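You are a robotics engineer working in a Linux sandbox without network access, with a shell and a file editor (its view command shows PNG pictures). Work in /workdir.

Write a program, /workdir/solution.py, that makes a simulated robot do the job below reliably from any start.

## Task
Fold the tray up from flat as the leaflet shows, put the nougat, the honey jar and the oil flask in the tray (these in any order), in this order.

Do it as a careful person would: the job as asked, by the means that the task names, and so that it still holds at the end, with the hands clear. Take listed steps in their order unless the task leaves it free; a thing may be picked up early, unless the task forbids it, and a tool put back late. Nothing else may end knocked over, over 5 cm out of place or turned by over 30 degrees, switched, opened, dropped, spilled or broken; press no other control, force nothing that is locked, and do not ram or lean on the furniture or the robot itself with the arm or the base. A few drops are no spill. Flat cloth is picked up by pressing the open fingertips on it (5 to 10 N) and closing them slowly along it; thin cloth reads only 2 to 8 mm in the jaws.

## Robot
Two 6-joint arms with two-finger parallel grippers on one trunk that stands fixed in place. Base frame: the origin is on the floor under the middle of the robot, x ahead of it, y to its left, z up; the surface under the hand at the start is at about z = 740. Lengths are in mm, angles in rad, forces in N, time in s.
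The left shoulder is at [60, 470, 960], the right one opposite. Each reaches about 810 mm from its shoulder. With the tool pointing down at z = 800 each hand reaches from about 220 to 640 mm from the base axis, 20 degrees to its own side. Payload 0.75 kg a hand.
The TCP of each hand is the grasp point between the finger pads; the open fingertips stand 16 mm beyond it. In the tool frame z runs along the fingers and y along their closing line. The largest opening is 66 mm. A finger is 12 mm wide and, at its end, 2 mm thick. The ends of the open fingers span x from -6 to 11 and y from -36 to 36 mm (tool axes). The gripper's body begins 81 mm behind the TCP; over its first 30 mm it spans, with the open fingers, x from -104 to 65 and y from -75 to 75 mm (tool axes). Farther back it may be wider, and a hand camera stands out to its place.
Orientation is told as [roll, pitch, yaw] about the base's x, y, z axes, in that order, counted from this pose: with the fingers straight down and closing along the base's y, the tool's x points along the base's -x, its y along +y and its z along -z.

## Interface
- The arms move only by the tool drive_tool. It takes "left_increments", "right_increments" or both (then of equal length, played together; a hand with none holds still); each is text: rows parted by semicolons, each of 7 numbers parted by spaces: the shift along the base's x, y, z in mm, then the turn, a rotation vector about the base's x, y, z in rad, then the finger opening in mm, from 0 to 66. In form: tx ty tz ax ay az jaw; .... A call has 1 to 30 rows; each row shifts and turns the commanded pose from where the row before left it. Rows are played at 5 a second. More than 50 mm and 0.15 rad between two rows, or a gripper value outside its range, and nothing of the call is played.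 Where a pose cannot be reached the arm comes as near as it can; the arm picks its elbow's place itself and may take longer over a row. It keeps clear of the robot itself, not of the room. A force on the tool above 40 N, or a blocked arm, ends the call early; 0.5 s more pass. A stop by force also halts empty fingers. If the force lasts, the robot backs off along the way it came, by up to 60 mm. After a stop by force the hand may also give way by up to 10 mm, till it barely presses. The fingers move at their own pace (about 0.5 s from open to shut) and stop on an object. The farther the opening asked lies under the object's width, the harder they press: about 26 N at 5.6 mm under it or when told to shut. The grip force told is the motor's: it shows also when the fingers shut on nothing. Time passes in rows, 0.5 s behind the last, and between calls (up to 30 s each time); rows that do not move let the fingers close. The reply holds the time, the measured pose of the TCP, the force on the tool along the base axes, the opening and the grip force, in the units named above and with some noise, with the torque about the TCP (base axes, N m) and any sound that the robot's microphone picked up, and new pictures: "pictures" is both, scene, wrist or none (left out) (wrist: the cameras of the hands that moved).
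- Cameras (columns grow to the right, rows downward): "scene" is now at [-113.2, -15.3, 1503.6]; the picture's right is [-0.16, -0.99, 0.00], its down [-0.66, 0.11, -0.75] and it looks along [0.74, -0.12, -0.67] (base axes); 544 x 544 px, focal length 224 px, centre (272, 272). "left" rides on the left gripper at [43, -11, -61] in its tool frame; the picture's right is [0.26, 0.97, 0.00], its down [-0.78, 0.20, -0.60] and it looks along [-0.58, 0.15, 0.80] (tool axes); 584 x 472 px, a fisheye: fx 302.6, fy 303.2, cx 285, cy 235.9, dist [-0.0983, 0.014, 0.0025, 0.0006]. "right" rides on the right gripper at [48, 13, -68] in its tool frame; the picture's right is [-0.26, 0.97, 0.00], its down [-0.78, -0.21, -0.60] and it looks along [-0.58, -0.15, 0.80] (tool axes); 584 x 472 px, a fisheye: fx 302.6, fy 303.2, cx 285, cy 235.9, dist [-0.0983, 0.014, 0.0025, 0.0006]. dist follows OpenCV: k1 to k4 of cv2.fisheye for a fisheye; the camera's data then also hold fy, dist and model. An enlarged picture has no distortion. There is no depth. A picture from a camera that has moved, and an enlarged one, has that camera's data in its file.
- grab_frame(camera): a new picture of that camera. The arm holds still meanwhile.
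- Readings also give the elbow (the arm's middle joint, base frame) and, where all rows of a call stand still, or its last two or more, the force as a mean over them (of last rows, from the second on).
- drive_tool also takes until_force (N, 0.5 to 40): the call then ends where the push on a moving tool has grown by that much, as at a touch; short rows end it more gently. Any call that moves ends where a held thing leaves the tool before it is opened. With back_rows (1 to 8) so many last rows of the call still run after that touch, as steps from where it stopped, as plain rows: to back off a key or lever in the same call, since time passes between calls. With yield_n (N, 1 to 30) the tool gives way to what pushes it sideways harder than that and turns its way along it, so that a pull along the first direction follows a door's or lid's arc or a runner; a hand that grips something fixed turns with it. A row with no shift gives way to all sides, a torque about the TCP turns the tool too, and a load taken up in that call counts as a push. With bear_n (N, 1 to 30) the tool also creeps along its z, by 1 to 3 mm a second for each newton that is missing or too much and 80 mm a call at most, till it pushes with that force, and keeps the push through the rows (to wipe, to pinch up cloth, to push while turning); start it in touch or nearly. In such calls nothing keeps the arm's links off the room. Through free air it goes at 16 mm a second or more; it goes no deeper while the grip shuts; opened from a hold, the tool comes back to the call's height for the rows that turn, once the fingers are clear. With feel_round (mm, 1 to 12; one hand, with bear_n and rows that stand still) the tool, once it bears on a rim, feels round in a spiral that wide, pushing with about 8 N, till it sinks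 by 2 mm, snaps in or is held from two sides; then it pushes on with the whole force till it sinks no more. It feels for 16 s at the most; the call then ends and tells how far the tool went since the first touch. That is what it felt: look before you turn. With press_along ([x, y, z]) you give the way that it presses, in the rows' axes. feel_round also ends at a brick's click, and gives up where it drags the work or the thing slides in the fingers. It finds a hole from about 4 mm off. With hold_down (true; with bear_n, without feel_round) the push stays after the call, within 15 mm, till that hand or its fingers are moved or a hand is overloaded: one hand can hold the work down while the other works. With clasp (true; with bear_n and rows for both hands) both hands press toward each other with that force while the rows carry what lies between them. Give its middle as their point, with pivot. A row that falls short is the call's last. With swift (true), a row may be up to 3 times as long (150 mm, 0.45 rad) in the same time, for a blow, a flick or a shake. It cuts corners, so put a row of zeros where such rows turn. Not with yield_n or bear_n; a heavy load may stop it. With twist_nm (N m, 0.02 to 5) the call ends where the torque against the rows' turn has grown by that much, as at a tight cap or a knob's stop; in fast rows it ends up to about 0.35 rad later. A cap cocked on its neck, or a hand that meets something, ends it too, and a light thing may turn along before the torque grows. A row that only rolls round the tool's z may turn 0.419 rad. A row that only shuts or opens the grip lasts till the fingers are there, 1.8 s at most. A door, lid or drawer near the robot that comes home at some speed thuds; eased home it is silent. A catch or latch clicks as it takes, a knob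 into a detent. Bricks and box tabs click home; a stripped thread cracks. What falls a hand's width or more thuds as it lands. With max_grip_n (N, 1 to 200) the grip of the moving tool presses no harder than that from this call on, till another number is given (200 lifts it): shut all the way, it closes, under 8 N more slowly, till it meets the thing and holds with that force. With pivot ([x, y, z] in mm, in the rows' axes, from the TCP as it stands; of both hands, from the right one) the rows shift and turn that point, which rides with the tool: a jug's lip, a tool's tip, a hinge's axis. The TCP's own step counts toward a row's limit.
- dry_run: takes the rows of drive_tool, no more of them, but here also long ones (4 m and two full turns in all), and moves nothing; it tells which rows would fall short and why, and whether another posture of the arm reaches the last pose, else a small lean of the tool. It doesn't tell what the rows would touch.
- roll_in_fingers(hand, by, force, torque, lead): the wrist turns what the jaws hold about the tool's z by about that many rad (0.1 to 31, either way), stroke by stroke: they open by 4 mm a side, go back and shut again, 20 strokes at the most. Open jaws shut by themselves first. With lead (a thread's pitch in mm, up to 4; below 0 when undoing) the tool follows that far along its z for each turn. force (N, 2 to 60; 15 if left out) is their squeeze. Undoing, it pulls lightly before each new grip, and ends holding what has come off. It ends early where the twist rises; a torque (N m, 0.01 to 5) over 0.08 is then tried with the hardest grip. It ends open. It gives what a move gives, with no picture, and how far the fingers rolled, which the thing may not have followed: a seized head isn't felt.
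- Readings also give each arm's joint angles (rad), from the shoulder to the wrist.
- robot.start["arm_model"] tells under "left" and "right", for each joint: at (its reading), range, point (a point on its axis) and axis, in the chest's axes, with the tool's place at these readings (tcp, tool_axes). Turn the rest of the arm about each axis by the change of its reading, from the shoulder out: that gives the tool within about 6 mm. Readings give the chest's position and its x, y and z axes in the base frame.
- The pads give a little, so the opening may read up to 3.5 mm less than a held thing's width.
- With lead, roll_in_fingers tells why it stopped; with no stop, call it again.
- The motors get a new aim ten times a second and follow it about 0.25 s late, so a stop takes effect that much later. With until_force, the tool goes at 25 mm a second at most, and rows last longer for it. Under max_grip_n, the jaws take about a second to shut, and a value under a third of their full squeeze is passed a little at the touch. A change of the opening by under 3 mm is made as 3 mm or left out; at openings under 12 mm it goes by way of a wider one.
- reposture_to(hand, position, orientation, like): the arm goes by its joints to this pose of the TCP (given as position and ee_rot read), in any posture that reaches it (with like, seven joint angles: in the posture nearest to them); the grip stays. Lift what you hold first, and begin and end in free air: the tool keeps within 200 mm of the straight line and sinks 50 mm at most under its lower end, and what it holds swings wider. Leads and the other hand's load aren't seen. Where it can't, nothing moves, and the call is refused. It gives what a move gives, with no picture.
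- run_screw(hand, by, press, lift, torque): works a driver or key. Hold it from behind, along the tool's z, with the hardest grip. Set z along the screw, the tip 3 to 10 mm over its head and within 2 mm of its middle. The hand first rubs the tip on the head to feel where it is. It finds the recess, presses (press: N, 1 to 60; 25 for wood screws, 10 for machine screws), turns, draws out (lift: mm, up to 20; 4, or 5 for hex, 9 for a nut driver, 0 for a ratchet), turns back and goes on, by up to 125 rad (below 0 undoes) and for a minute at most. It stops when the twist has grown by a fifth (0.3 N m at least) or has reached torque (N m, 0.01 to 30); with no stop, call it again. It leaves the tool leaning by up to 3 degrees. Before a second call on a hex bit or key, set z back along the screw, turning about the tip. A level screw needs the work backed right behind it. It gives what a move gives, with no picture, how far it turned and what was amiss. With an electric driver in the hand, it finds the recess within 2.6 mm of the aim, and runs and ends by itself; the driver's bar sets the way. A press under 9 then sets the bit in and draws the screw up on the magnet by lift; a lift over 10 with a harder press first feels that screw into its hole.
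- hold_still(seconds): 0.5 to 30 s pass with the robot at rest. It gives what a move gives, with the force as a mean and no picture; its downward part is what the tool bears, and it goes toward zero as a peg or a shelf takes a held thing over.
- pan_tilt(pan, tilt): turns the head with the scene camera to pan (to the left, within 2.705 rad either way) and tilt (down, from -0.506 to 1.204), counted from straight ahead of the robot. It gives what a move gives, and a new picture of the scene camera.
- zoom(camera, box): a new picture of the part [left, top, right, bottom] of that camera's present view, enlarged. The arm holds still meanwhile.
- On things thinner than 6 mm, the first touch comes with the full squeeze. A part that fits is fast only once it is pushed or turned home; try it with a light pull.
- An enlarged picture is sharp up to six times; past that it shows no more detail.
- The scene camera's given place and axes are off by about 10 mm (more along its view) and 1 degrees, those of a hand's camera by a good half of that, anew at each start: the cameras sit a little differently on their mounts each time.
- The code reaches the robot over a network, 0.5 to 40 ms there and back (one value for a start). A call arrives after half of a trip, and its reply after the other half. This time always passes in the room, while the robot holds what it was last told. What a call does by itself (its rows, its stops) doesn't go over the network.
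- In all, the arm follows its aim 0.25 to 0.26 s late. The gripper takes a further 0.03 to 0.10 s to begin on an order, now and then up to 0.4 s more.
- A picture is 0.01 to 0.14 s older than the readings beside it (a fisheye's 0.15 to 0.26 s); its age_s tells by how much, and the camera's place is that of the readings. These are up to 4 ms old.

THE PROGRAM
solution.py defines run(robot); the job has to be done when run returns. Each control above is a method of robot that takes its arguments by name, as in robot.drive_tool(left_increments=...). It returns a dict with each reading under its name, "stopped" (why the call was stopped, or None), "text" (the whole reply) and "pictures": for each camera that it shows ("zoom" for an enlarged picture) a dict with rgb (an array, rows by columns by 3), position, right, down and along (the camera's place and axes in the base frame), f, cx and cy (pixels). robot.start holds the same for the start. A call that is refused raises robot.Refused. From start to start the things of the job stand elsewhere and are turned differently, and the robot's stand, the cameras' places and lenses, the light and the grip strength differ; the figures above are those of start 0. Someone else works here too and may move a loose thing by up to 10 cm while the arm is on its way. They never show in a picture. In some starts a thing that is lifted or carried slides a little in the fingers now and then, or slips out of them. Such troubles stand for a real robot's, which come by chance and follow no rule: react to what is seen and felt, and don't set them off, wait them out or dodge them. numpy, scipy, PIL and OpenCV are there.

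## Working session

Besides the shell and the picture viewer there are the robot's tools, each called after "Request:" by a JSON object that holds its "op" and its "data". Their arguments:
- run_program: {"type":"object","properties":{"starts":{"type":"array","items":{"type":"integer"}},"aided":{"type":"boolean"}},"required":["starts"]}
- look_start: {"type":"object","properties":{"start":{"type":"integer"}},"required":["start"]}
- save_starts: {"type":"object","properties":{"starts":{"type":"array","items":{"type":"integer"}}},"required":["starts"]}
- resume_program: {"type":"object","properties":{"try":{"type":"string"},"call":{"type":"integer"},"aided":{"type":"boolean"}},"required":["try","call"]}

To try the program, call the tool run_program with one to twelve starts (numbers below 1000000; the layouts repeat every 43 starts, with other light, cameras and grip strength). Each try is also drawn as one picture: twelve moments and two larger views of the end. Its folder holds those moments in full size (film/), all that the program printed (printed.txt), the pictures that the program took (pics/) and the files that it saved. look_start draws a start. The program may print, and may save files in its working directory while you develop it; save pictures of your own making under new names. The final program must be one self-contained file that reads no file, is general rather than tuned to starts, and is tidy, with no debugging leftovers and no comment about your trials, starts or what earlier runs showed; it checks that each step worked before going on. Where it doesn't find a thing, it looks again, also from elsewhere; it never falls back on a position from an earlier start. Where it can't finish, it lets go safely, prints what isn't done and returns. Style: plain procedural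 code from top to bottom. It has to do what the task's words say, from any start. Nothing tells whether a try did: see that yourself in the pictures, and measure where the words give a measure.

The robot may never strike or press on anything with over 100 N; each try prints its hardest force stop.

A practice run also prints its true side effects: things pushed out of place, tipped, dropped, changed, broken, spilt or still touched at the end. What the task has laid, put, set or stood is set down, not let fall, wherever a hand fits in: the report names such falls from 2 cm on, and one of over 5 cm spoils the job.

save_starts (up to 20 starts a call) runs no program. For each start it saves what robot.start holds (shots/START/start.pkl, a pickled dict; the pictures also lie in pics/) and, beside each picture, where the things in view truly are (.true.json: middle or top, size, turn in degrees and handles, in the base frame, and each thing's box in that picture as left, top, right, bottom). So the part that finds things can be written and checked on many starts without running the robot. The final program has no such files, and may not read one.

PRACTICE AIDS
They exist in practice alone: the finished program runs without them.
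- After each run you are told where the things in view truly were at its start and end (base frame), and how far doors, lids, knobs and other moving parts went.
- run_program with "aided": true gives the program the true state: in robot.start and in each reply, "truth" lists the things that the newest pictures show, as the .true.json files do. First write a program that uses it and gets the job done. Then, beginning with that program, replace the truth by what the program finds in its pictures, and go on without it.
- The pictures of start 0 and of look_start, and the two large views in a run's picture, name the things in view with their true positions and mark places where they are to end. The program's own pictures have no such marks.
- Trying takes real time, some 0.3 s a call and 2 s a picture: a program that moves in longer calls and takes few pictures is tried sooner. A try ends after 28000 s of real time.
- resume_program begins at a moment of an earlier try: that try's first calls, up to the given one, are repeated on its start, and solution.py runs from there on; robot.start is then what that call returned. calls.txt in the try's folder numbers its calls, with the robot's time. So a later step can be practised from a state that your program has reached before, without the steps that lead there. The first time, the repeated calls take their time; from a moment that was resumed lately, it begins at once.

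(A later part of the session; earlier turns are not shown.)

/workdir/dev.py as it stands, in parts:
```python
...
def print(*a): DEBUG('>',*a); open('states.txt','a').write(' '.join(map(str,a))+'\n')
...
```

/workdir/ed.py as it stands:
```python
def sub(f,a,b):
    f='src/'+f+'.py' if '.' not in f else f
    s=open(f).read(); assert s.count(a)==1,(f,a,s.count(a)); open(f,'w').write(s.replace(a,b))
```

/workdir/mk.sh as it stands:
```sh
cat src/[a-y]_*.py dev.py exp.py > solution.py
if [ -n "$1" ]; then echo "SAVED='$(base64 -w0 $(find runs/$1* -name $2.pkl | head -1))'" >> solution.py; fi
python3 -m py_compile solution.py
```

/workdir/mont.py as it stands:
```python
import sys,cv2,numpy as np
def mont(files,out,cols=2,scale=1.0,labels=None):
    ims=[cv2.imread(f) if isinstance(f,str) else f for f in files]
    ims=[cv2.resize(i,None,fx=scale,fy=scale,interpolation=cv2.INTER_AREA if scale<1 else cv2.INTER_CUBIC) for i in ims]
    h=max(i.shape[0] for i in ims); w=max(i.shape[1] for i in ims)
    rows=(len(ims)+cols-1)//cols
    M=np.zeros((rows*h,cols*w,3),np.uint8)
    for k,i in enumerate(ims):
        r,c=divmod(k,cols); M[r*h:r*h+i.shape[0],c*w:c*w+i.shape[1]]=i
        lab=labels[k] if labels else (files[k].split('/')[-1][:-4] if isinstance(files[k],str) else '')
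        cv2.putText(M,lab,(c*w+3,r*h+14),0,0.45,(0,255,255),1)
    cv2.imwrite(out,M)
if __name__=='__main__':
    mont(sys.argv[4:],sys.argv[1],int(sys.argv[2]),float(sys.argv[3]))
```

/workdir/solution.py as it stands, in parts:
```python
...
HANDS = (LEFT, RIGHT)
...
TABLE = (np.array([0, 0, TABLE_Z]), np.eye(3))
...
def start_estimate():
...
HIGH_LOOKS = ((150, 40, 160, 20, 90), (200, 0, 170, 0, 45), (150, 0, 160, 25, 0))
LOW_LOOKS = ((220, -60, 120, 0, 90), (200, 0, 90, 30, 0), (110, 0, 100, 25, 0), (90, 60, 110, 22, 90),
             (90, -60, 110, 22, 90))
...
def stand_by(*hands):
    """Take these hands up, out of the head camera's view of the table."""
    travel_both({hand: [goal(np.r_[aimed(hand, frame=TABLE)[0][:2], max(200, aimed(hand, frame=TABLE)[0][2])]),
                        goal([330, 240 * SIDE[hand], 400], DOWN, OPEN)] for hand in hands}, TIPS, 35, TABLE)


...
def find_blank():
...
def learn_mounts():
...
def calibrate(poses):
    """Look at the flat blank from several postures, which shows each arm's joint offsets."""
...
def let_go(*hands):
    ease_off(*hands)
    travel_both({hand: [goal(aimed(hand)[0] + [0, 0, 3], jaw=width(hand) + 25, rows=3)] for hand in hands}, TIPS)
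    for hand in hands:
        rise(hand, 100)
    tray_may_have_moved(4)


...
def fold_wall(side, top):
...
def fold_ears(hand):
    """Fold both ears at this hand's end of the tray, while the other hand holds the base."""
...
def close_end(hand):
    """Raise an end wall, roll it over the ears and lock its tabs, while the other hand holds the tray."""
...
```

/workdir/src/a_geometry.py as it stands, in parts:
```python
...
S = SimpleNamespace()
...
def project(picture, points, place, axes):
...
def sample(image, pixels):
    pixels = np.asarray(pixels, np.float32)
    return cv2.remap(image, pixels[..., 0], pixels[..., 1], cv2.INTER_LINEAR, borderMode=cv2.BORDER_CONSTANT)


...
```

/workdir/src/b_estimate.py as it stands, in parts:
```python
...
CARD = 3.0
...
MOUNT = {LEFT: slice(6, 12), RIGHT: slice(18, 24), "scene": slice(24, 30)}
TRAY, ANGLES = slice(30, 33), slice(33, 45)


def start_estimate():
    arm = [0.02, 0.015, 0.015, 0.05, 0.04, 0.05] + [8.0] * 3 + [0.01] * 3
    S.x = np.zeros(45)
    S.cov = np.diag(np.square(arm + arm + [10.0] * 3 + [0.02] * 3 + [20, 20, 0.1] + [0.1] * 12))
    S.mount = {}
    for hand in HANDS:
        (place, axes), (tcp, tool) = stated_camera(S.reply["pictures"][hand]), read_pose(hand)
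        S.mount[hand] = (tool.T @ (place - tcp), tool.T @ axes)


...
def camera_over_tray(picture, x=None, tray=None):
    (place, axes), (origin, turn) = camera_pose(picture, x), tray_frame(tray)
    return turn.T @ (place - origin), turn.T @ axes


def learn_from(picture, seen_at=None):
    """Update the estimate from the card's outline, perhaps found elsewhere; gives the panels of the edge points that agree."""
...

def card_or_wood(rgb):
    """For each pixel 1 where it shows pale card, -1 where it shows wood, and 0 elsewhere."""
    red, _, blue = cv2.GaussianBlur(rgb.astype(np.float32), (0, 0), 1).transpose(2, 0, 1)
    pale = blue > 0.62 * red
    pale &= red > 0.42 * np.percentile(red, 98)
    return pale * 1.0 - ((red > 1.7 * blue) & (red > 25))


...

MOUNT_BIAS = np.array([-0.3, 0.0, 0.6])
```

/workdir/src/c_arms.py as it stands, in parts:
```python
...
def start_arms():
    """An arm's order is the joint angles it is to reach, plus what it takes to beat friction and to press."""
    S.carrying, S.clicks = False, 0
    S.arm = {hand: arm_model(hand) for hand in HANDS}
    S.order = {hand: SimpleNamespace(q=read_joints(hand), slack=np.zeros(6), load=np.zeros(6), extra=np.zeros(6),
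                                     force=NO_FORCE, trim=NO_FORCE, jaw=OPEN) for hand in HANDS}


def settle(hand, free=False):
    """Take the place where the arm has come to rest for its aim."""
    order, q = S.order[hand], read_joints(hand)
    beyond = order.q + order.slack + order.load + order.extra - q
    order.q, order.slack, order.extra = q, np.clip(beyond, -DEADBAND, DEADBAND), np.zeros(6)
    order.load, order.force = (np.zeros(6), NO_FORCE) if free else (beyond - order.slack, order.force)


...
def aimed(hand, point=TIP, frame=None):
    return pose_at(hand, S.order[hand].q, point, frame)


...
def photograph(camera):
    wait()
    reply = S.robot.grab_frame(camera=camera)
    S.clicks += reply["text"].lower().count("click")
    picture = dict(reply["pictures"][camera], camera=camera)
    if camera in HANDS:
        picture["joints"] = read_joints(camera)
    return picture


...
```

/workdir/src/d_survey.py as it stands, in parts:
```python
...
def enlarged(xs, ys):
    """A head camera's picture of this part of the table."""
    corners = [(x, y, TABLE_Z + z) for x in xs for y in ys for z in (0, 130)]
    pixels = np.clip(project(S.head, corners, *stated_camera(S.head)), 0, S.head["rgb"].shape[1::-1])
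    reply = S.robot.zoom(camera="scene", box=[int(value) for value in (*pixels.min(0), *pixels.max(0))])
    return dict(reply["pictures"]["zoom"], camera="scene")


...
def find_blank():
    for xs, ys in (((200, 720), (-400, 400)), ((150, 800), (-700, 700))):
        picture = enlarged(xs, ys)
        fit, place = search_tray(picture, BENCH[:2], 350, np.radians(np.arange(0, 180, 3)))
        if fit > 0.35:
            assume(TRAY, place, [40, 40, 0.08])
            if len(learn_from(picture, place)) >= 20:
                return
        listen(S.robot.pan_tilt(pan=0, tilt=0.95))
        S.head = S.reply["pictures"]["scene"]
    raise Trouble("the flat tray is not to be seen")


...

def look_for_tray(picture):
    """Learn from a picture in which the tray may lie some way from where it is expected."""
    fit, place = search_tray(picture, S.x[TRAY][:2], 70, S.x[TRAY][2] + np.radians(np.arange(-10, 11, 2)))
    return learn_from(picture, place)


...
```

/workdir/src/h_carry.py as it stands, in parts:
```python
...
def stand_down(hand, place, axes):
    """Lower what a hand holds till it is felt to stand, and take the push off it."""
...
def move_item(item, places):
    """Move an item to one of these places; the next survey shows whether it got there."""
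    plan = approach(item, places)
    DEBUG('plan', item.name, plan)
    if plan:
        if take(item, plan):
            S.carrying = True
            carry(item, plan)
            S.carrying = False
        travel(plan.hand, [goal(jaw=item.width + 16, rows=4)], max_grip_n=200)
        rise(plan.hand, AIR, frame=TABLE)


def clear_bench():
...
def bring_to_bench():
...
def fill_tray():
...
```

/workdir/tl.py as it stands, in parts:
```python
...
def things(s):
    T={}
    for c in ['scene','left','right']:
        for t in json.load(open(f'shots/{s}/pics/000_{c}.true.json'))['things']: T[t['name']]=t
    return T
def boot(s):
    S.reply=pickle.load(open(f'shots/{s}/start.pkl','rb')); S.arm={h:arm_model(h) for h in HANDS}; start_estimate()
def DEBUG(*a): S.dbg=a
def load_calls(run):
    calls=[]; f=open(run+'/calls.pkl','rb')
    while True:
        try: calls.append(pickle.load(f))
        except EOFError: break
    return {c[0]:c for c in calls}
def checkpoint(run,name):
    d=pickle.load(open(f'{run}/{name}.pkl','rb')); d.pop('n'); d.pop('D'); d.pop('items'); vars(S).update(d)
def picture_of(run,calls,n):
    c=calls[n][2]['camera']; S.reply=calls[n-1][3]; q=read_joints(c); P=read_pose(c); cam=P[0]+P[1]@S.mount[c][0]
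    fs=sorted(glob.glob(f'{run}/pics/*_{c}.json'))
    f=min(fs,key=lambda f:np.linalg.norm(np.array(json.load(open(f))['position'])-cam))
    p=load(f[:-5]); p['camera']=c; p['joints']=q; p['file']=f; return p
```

View /workdir/tmp/m.png

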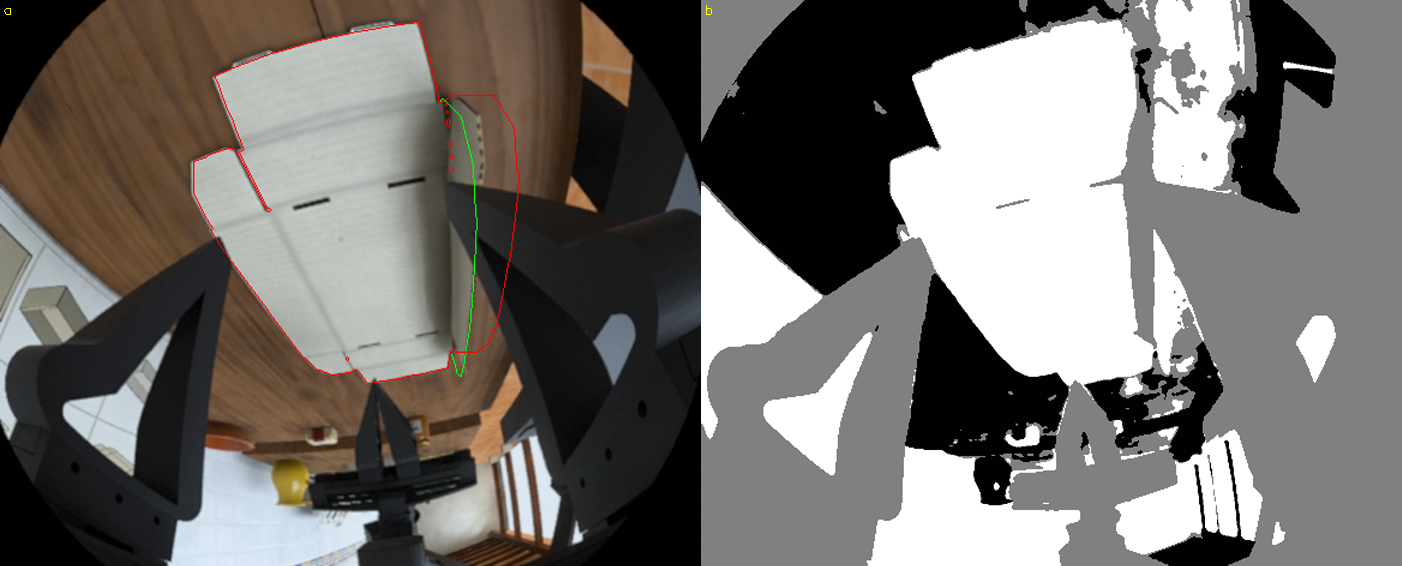

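```bash
cd /workdir && cat > tmp/hue.py <<'EOF'
exec(open('tl.py').read())
from mont import mont
ims=[];labs=[]
for run in sorted(glob.glob('runs/070_*')+glob.glob('runs/067_*')):
    checkpoint(run,'slid'); calls=load_calls(run)
    ns=[int(l.split()[0]) for l in open(run+'/log.txt') if ' recognise 0 ' in l or ' recognise 1 ' in l]
    for n in ns[:1]+ns[-1:]:
        p=picture_of(run,calls,n)
        r,g,b=cv2.GaussianBlur(p['rgb'].astype(np.float32),(0,0),1).transpose(2,0,1)
        h=np.log((b+3)/(r+3))
        pl,ax=camera_over_tray(p)
        px=project(p,np.array([(u,v,3) for u in range(-90,91,10) for v in range(-30,31,10)]),pl,ax)
        card=np.median(sample(h,px[None])[0]); lum=np.median(sample(r,px[None])[0])
        d=np.clip((h-card+0.8)/1.0,0,1)
        im=cv2.applyColorMap((d*255).astype(np.uint8),cv2.COLORMAP_JET); im[r<20]=0
        ims.append(im); labs.append(f'{run[5:]} {n} {card:.2f} {lum:.0f}')
mont(ims,'tmp/m.png',5,0.55,labs)
EOF
python3 tmp/hue.py
```

```text
Traceback (most recent call last):
  File "/workdir/tmp/hue.py", line 5, in <module>
    checkpoint(run,'slid'); calls=load_calls(run)
    ~~~~~~~~~~^^^^^^^^^^^^
  File "<string>", line 21, in checkpoint
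FileNotFoundError: [Errno 2] No such file or directory: 'runs/067_start4/slid.pkl'
```

View /workdir/tmp/m.png

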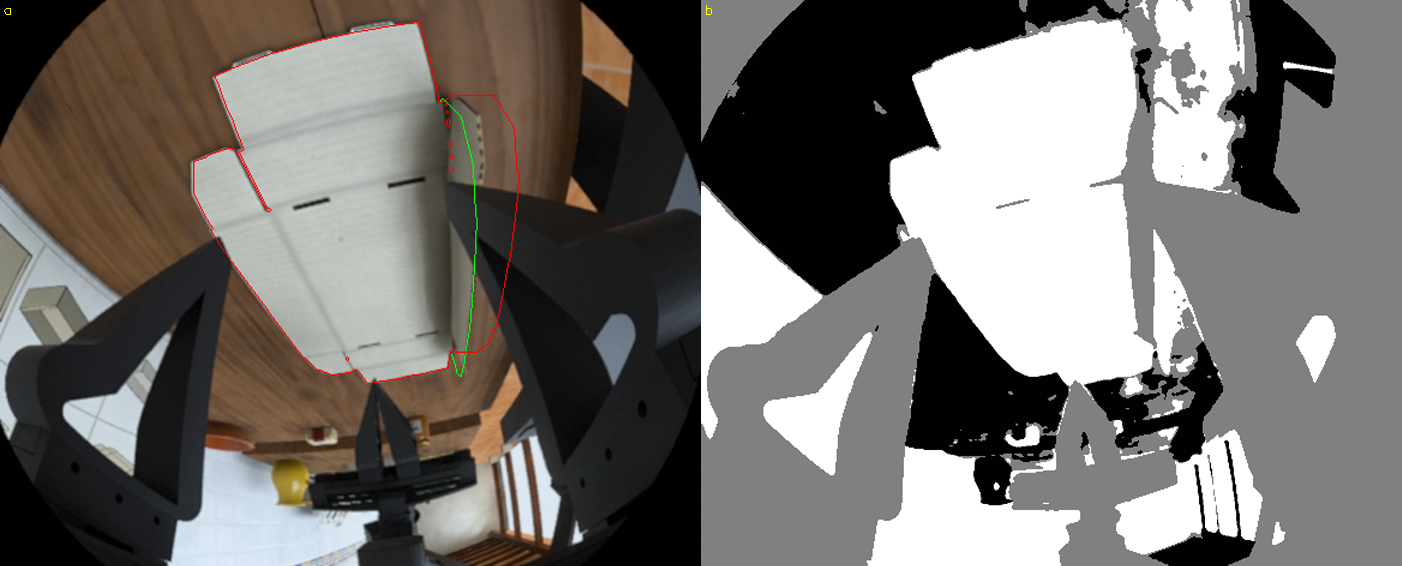

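```bash
cd /workdir && sed -i "s|    checkpoint(run,'slid'); calls|    if not glob.glob(run+'/slid.pkl'): continue\n    checkpoint(run,'slid'); calls|" tmp/hue.py && python3 tmp/hue.py
```

```text
(no output)
```

View /workdir/tmp/m.png

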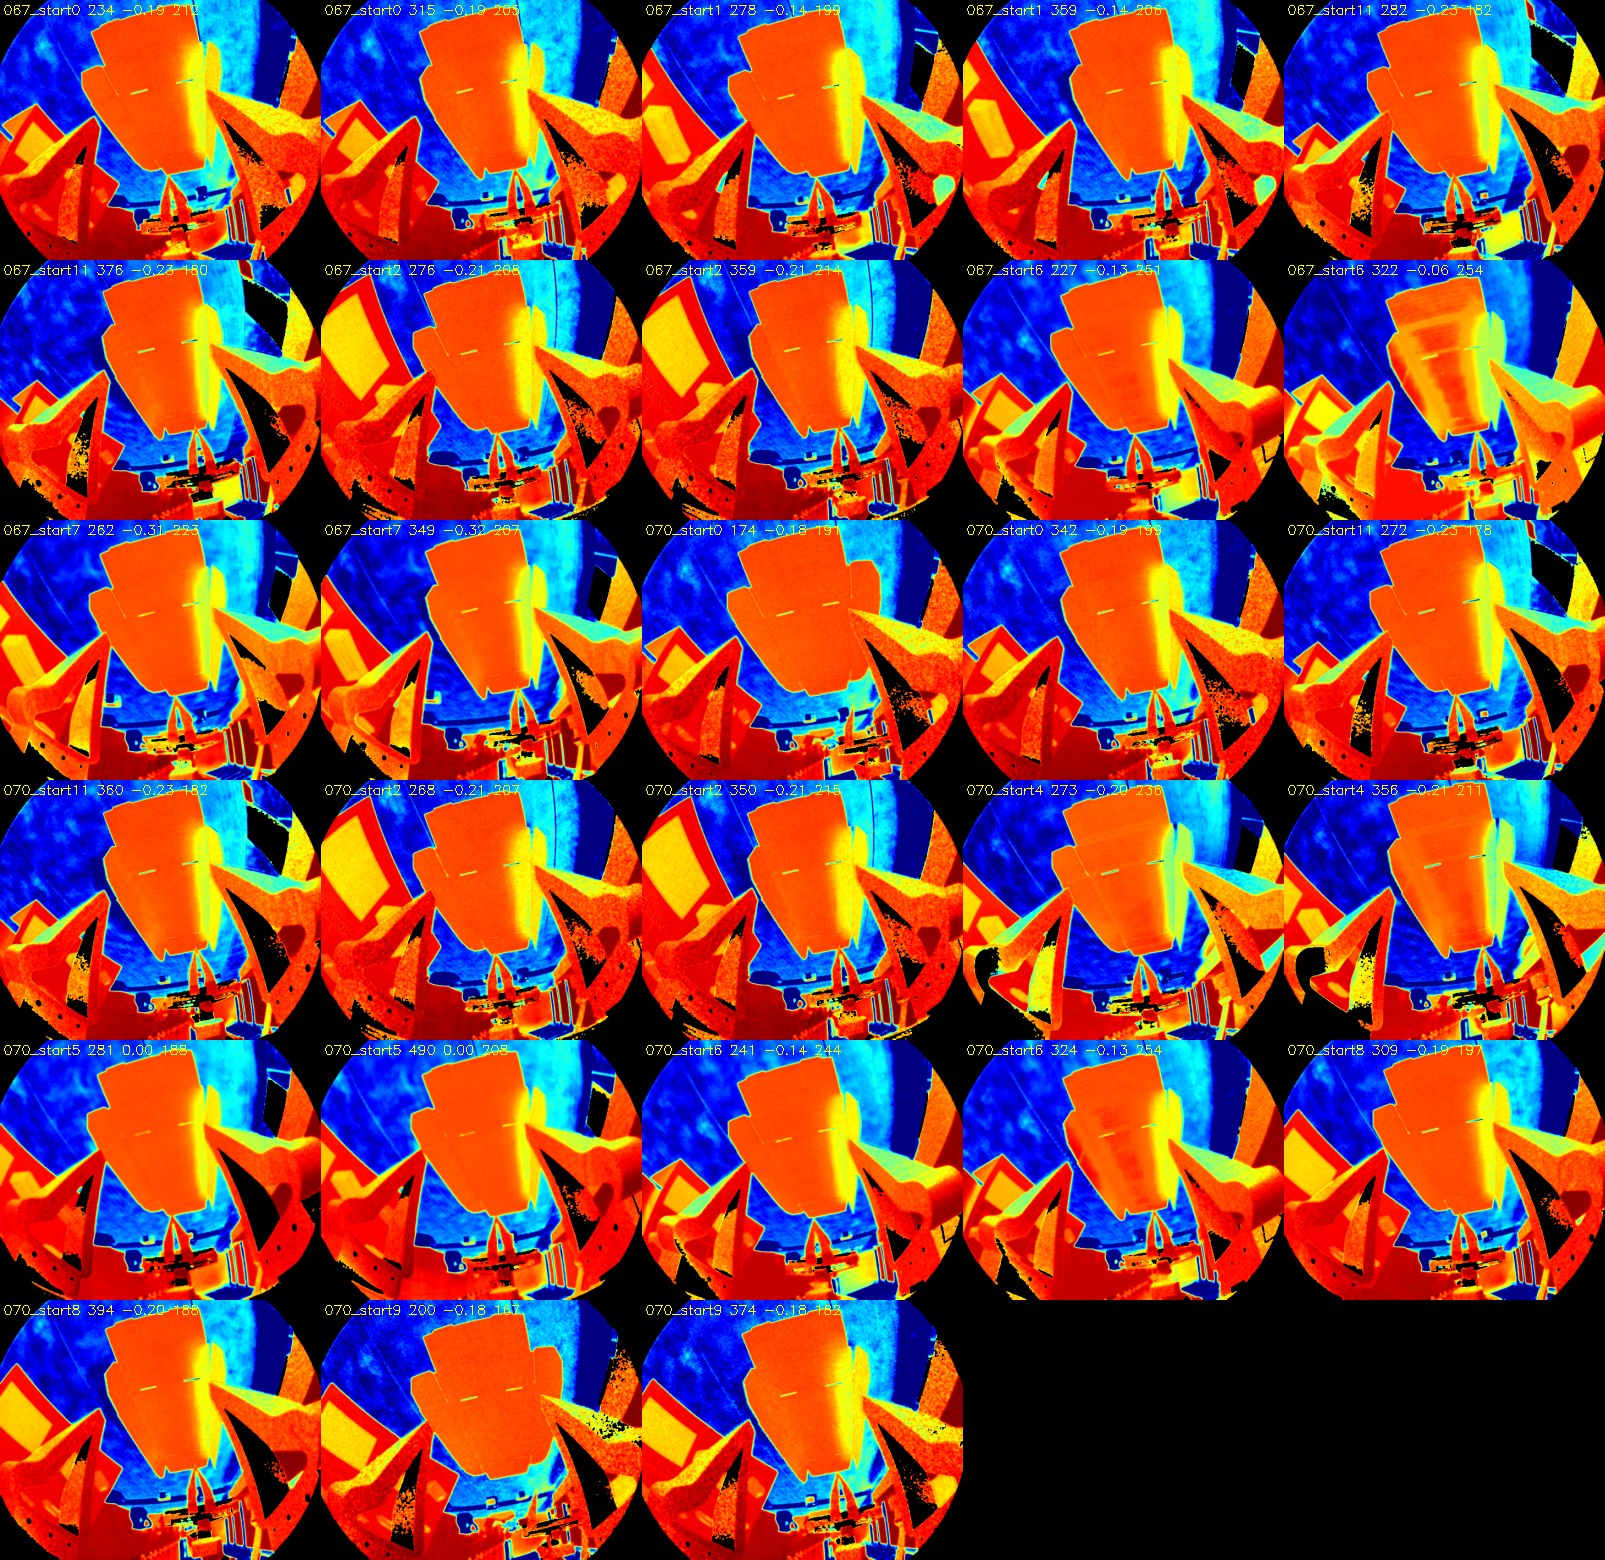

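```bash
cd /workdir && cat ed.py && python3 - <<'EOF'
from ed import sub
sub('src/b_estimate.py','''    S.mount = {}
''','''    S.mount, S.blue = {}, dict.fromkeys(MOUNT, 1.0)
''')
sub('src/b_estimate.py','''def card_or_wood(rgb):''','''def balanced(picture, camera):
    """A picture with its camera's name, and with that camera's colour cast taken out."""
    return dict(picture, camera=camera, rgb=picture["rgb"] * np.float32([1, 1, S.blue[camera]]))


def learn_cast(picture):
    """Scale a camera's blue so that the flat blank has the same hue in all cameras."""
    points = [(u, v, CARD) for u in range(-200, 201, 10) for v in range(-40, 41, 10)]
    red, _, blue = sample(picture["rgb"], project(picture, points, *camera_over_tray(picture))[None])[0].T
    lit = red > 0.6 * red.max()
    S.blue[picture["camera"]] *= np.clip(0.82 / np.median(blue[lit] / red[lit]), 0.7, 1.4)
    DEBUG('cast', S.blue)


def card_or_wood(rgb):''')
sub('src/b_estimate.py','''MOUNT_BIAS = np.array([-0.3, 0.0, 0.6])
''','')
sub('src/b_estimate.py','''TRAY, ANGLES = slice(30, 33), slice(33, 45)
''','''TRAY, ANGLES = slice(30, 33), slice(33, 45)
MOUNT_BIAS = np.array([-0.3, 0.0, 0.6])
''')
s=open('src/b_estimate.py').read().rstrip('\n')+'\n'; open('src/b_estimate.py','w').write(s)
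sub('src/c_arms.py','''dict(reply["pictures"][camera], camera=camera)''','''balanced(reply["pictures"][camera], camera)''')
sub('src/d_survey.py','''dict(reply["pictures"]["zoom"], camera="scene")''','''balanced(reply["pictures"]["zoom"], "scene")''')
sub('src/d_survey.py','''            if len(learn_from(picture, place)) >= 20:
                return
''','''            if len(learn_from(picture, place)) >= 20:
                learn_cast(picture)
                return
''')
sub('src/d_survey.py','''        look_for_tray(picture)
''','''        look_for_tray(picture)
        learn_cast(picture)
''')
EOF
cat > tmp/cast.py <<'EOF'
exec(open('tl.py').read())
for s in range(32):
    boot(s); p=balanced(S.reply['pictures']['scene'],'scene'); t=things(s)['tray']
    S.x[TRAY]=[*t['centre'][:2],np.radians(t['yaw'])]; learn_cast(p); print(s,round(float(S.blue['scene']),2),end='; ')
EOF
python3 tmp/cast.py
```

```text
def sub(f,a,b):
    f='src/'+f+'.py' if '.' not in f else f
    s=open(f).read(); assert s.count(a)==1,(f,a,s.count(a)); open(f,'w').write(s.replace(a,b))
0 1.03; 1 0.91; 2 1.16; 3 0.98; 4 0.97; 5 0.9; 6 0.95; 7 1.08; 8 0.99; 9 0.96; 10 1.06; 11 1.06; 12 1.0; 13 0.99; 14 0.97; 15 0.95; 16 0.9; 17 1.0; 18 0.91; 19 1.02; 20 1.04; 21 0.98; 22 1.0; 23 1.03; 24 1.06; 25 0.99; 26 1.02; 27 0.97; 28 0.96; 29 1.19; 30 0.94; 31 0.88; 
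```

```bash
cd /workdir && python3 - <<'EOF'
import re,glob
for f in glob.glob('src/*.py'):
    s=open(f).read()
    s2=re.sub(r'^( +)(wait\(\d+\)); (state\(.*)$',r'\1\2\n\1\3',s,flags=re.M)
    if s2!=s: open(f,'w').write(s2)
EOF
cat > src/i_run.py <<'EOF'


# ---------------------------------------------------------------- the job

def fold_tray():
    """Fold the blank in the leaflet's order: the long walls, the four ears, then each end with its tabs."""
    stand_by(*HANDS)
    find_blank()
    learn_mounts()
    calibrate(HIGH_LOOKS)
    clear_bench()
    bring_to_bench()
    calibrate(LOW_LOOKS[1:])
    fold_wall(1, 156)
    fold_wall(-1, 130)
    for hand in HANDS:
        fold_ears(hand)
    clear_bench()
    for hand in HANDS:
        close_end(hand)


def give_up():
    """Stand down what is carried, stop pressing, open the jaws and take both hands up."""
    for hand in HANDS:
        settle(hand)
        if S.carrying and S.carrying.hand == hand:
            at, axes = aimed(hand, frame=TABLE)
            stand_down(hand, np.r_[at[:2], S.carrying.place[2]], axes)
        let_go(hand)
    stand_by(*HANDS)


def run(robot):
    S.robot, S.reply, S.head = robot, robot.start, robot.start["pictures"]["scene"]
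    start_arms()
    start_estimate()
    undone = "the tray is not folded, and the three things are not in it"
    try:
        fold_tray()
        undone = "the tray is folded, but not all three things are in it"
        fill_tray()
        print("Done: the tray is folded, and the nougat, the honey jar and the oil flask are in it.")
    except (Trouble, robot.Refused) as trouble:
        print("Not done: %s (%s)." % (undone, trouble))
        give_up()
EOF
python3 - <<'EOF'
from ed import sub
sub('src/h_carry.py','S.carrying = True','S.carrying = plan')
sub('src/h_carry.py','S.carrying = False','S.carrying = None')
sub('src/c_arms.py','S.carrying, S.clicks = False, 0','S.carrying, S.clicks = None, 0')
EOF
cat > fin.sh <<'EOF'
cat src/[a-y]_*.py | grep -vE "^ +(state\(|DEBUG\(|print\('wall')" > solution.py
python3 -m py_compile solution.py && cp solution.py final.py
EOF
sh fin.sh && wc final.py && awk 'length>125' final.py | wc -l; sh mk.sh
```

```text
 1600  9283 71282 final.py
2
```

Request:
{"op": "run_program", "data": {"starts": [5,10,12,13,14,15,16,17,18,19], "aided": true}}

```text
start 5: the simulator could not run this start; take another

start 10: the simulator could not run this start; take another

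start 12: the simulator could not run this start; take another

start 13: the simulator could not run this start; take another

start 14: the simulator could not run this start; take another

start 15: the simulator could not run this start; take another

start 16: the simulator could not run this start; take another

start 17: the simulator could not run this start; take another

start 18: the simulator could not run this start; take another

start 19: the simulator could not run this start; take another
```

```bash
cd /workdir; ls runs | tail -12; df -h . | tail -1; du -sh runs; python3 -c "import solution; print('imports')"; ls -la solution.py
```

```text
067_start6
067_start7
068_start0
069_start0
070_start0
070_start11
070_start2
070_start4
070_start5
070_start6
070_start8
070_start9
/dev/vda        252G  3.6G   78G   5% /
2.1G	runs
imports
-rw-r--r-- 1 agent agent 78275 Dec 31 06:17 solution.py
```

Request:
{"op": "run_program", "data": {"starts": [5], "aided": true}}

```text
start 5: the program ran to its end; ended at 1054 s after 835 calls; force stops 0; side effects: none; picture: runs/072_start5/film.png
truly, at the start (base frame, mm): tray middle [369.0, -102.0, 741.0], turned -130.0 degrees; nougat middle [590.0, 223.0, 756.0], turned -55.0 degrees; tray inside top [372.0, -104.0, 743.0], turned -130.0 degrees; honey jar middle [394.0, 266.0, 772.0], turned -2.0 degrees; oil flask middle [305.0, -344.0, 803.0], turned 137.0 degrees; tray left front ear middle [392.0, 68.0, 741.0], turned to 0.0 degrees (shut 90.0, open 0.0); tray right back ear middle [346.0, -272.0, 741.0], turned to 0.0 degrees (shut 90.0, open 0.0); tray right outer wall middle [276.0, -213.0, 741.0], turned to 0.0 degrees (shut 90.0, open 0.0); tray back wall middle [441.0,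 -162.0, 741.0], turned to 0.0 degrees (shut 90.0, open 0.0); tray right wall top middle [257.0, -236.0, 741.0], turned to 0.0 degrees (shut 90.0, open 0.0); tray front wall middle [298.0, -42.0, 741.0], turned to 0.0 degrees (shut 90.0, open 0.0); tray right inner wall middle [238.0, -258.0, 741.0], turned to 0.0 degrees (shut 90.0, open 0.0); tray left outer wall middle [463.0, 9.0, 741.0], turned to 0.0 degrees (shut 90.0, open 0.0); tray left wall top middle [482.0, 32.0, 741.0], turned to 0.0 degrees (shut 90.0, open 0.0); tray left inner wall middle [501.0, 54.0, 741.0], turned to 0.0 degrees (shut 90.0, open 0.0); tray right front ear middle [206.0, -153.0, 741.0], turned to 0.0 degrees (shut 90.0, open 0.0)
truly, at the end (base frame, mm): tray middle [382.0, -3.0, 741.0], turned -90.0 degrees; nougat middle [383.0, 56.0, 759.0], turned -89.0 degrees; tray inside top [386.0, -3.0, 743.0], turned -90.0 degrees; honey jar middle [381.0, -23.0, 775.0], turned -63.0 degrees; oil flask middle [381.0, -77.0, 806.0], turned -165.0 degrees; tray right wall top middle [382.0, -118.0, 795.0], turned to 86.2 degrees (shut 90.0, open 0.0); tray left wall top middle [382.0, 112.0, 795.0], turned to 86.1 degrees (shut 90.0, open 0.0); tray right outer wall middle [382.0, -121.0, 768.0], turned to 89.5 degrees (shut 90.0, open 0.0); tray right inner wall middle [382.0, -114.0, 769.0], turned to 93.0 degrees (shut 90.0, open 0.0); tray left front ear middle [345.0, 112.0, 767.0], turned to 89.6 degrees (shut 90.0, open 0.0); tray left outer wall middle [382.0, 116.0, 768.0], turned to 89.5 degrees (shut 90.0, open 0.0); tray left inner wall middle [382.0, 109.0, 769.0], turned to 93.1 degrees (shut 90.0, open 0.0)
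truly, parts that move: tray left front ear turns from 90 (shut) to 0 (open) degrees: 0 at the start, -23.1 to 149.9 on the way, 89.6 at the end; tray right back ear turns from 90 (shut) to 0 (open) degrees: 0 at the start, 0 to 147.4 on the way, 89.6 at the end; tray right outer wall turns from 90 (shut) to 0 (open) degrees: 0 at the start, -0.1 to 90.5 on the way, 89.5 at the end; tray back wall turns from 90 (shut) to 0 (open) degrees: 0 at the start, 0 to 132.5 on the way, 89.7 at the end; tray right wall top turns from 90 (shut) to 0 (open) degrees: 0 at the start, -0.2 to 98.5 on the way, 86.2 at the end; tray front wall turns from 90 (shut) to 0 (open) degrees: 0 at the start, 0 to 144.4 on the way, 89.4 at the end; tray right inner wall turns from 90 (shut) to 0 (open) degrees: 0 at the start, 0 to 109.4 on the way, 93 at the end; tray left outer wall turns from 90 (shut) to 0 (open) degrees: 0 at the start, -0.1 to 90.5 on the way, 89.5 at the end
cal 26, parked 140, slid 187, near 282, walls 363, ears 475, left 596, folded 716, filled 835 | clicks 4 | N=89 F=90 LN=90 LF=90 RN=90 RF=90 Lo=90 Lt=86 Li=93 Ro=90 Rt=86 Ri=93
```

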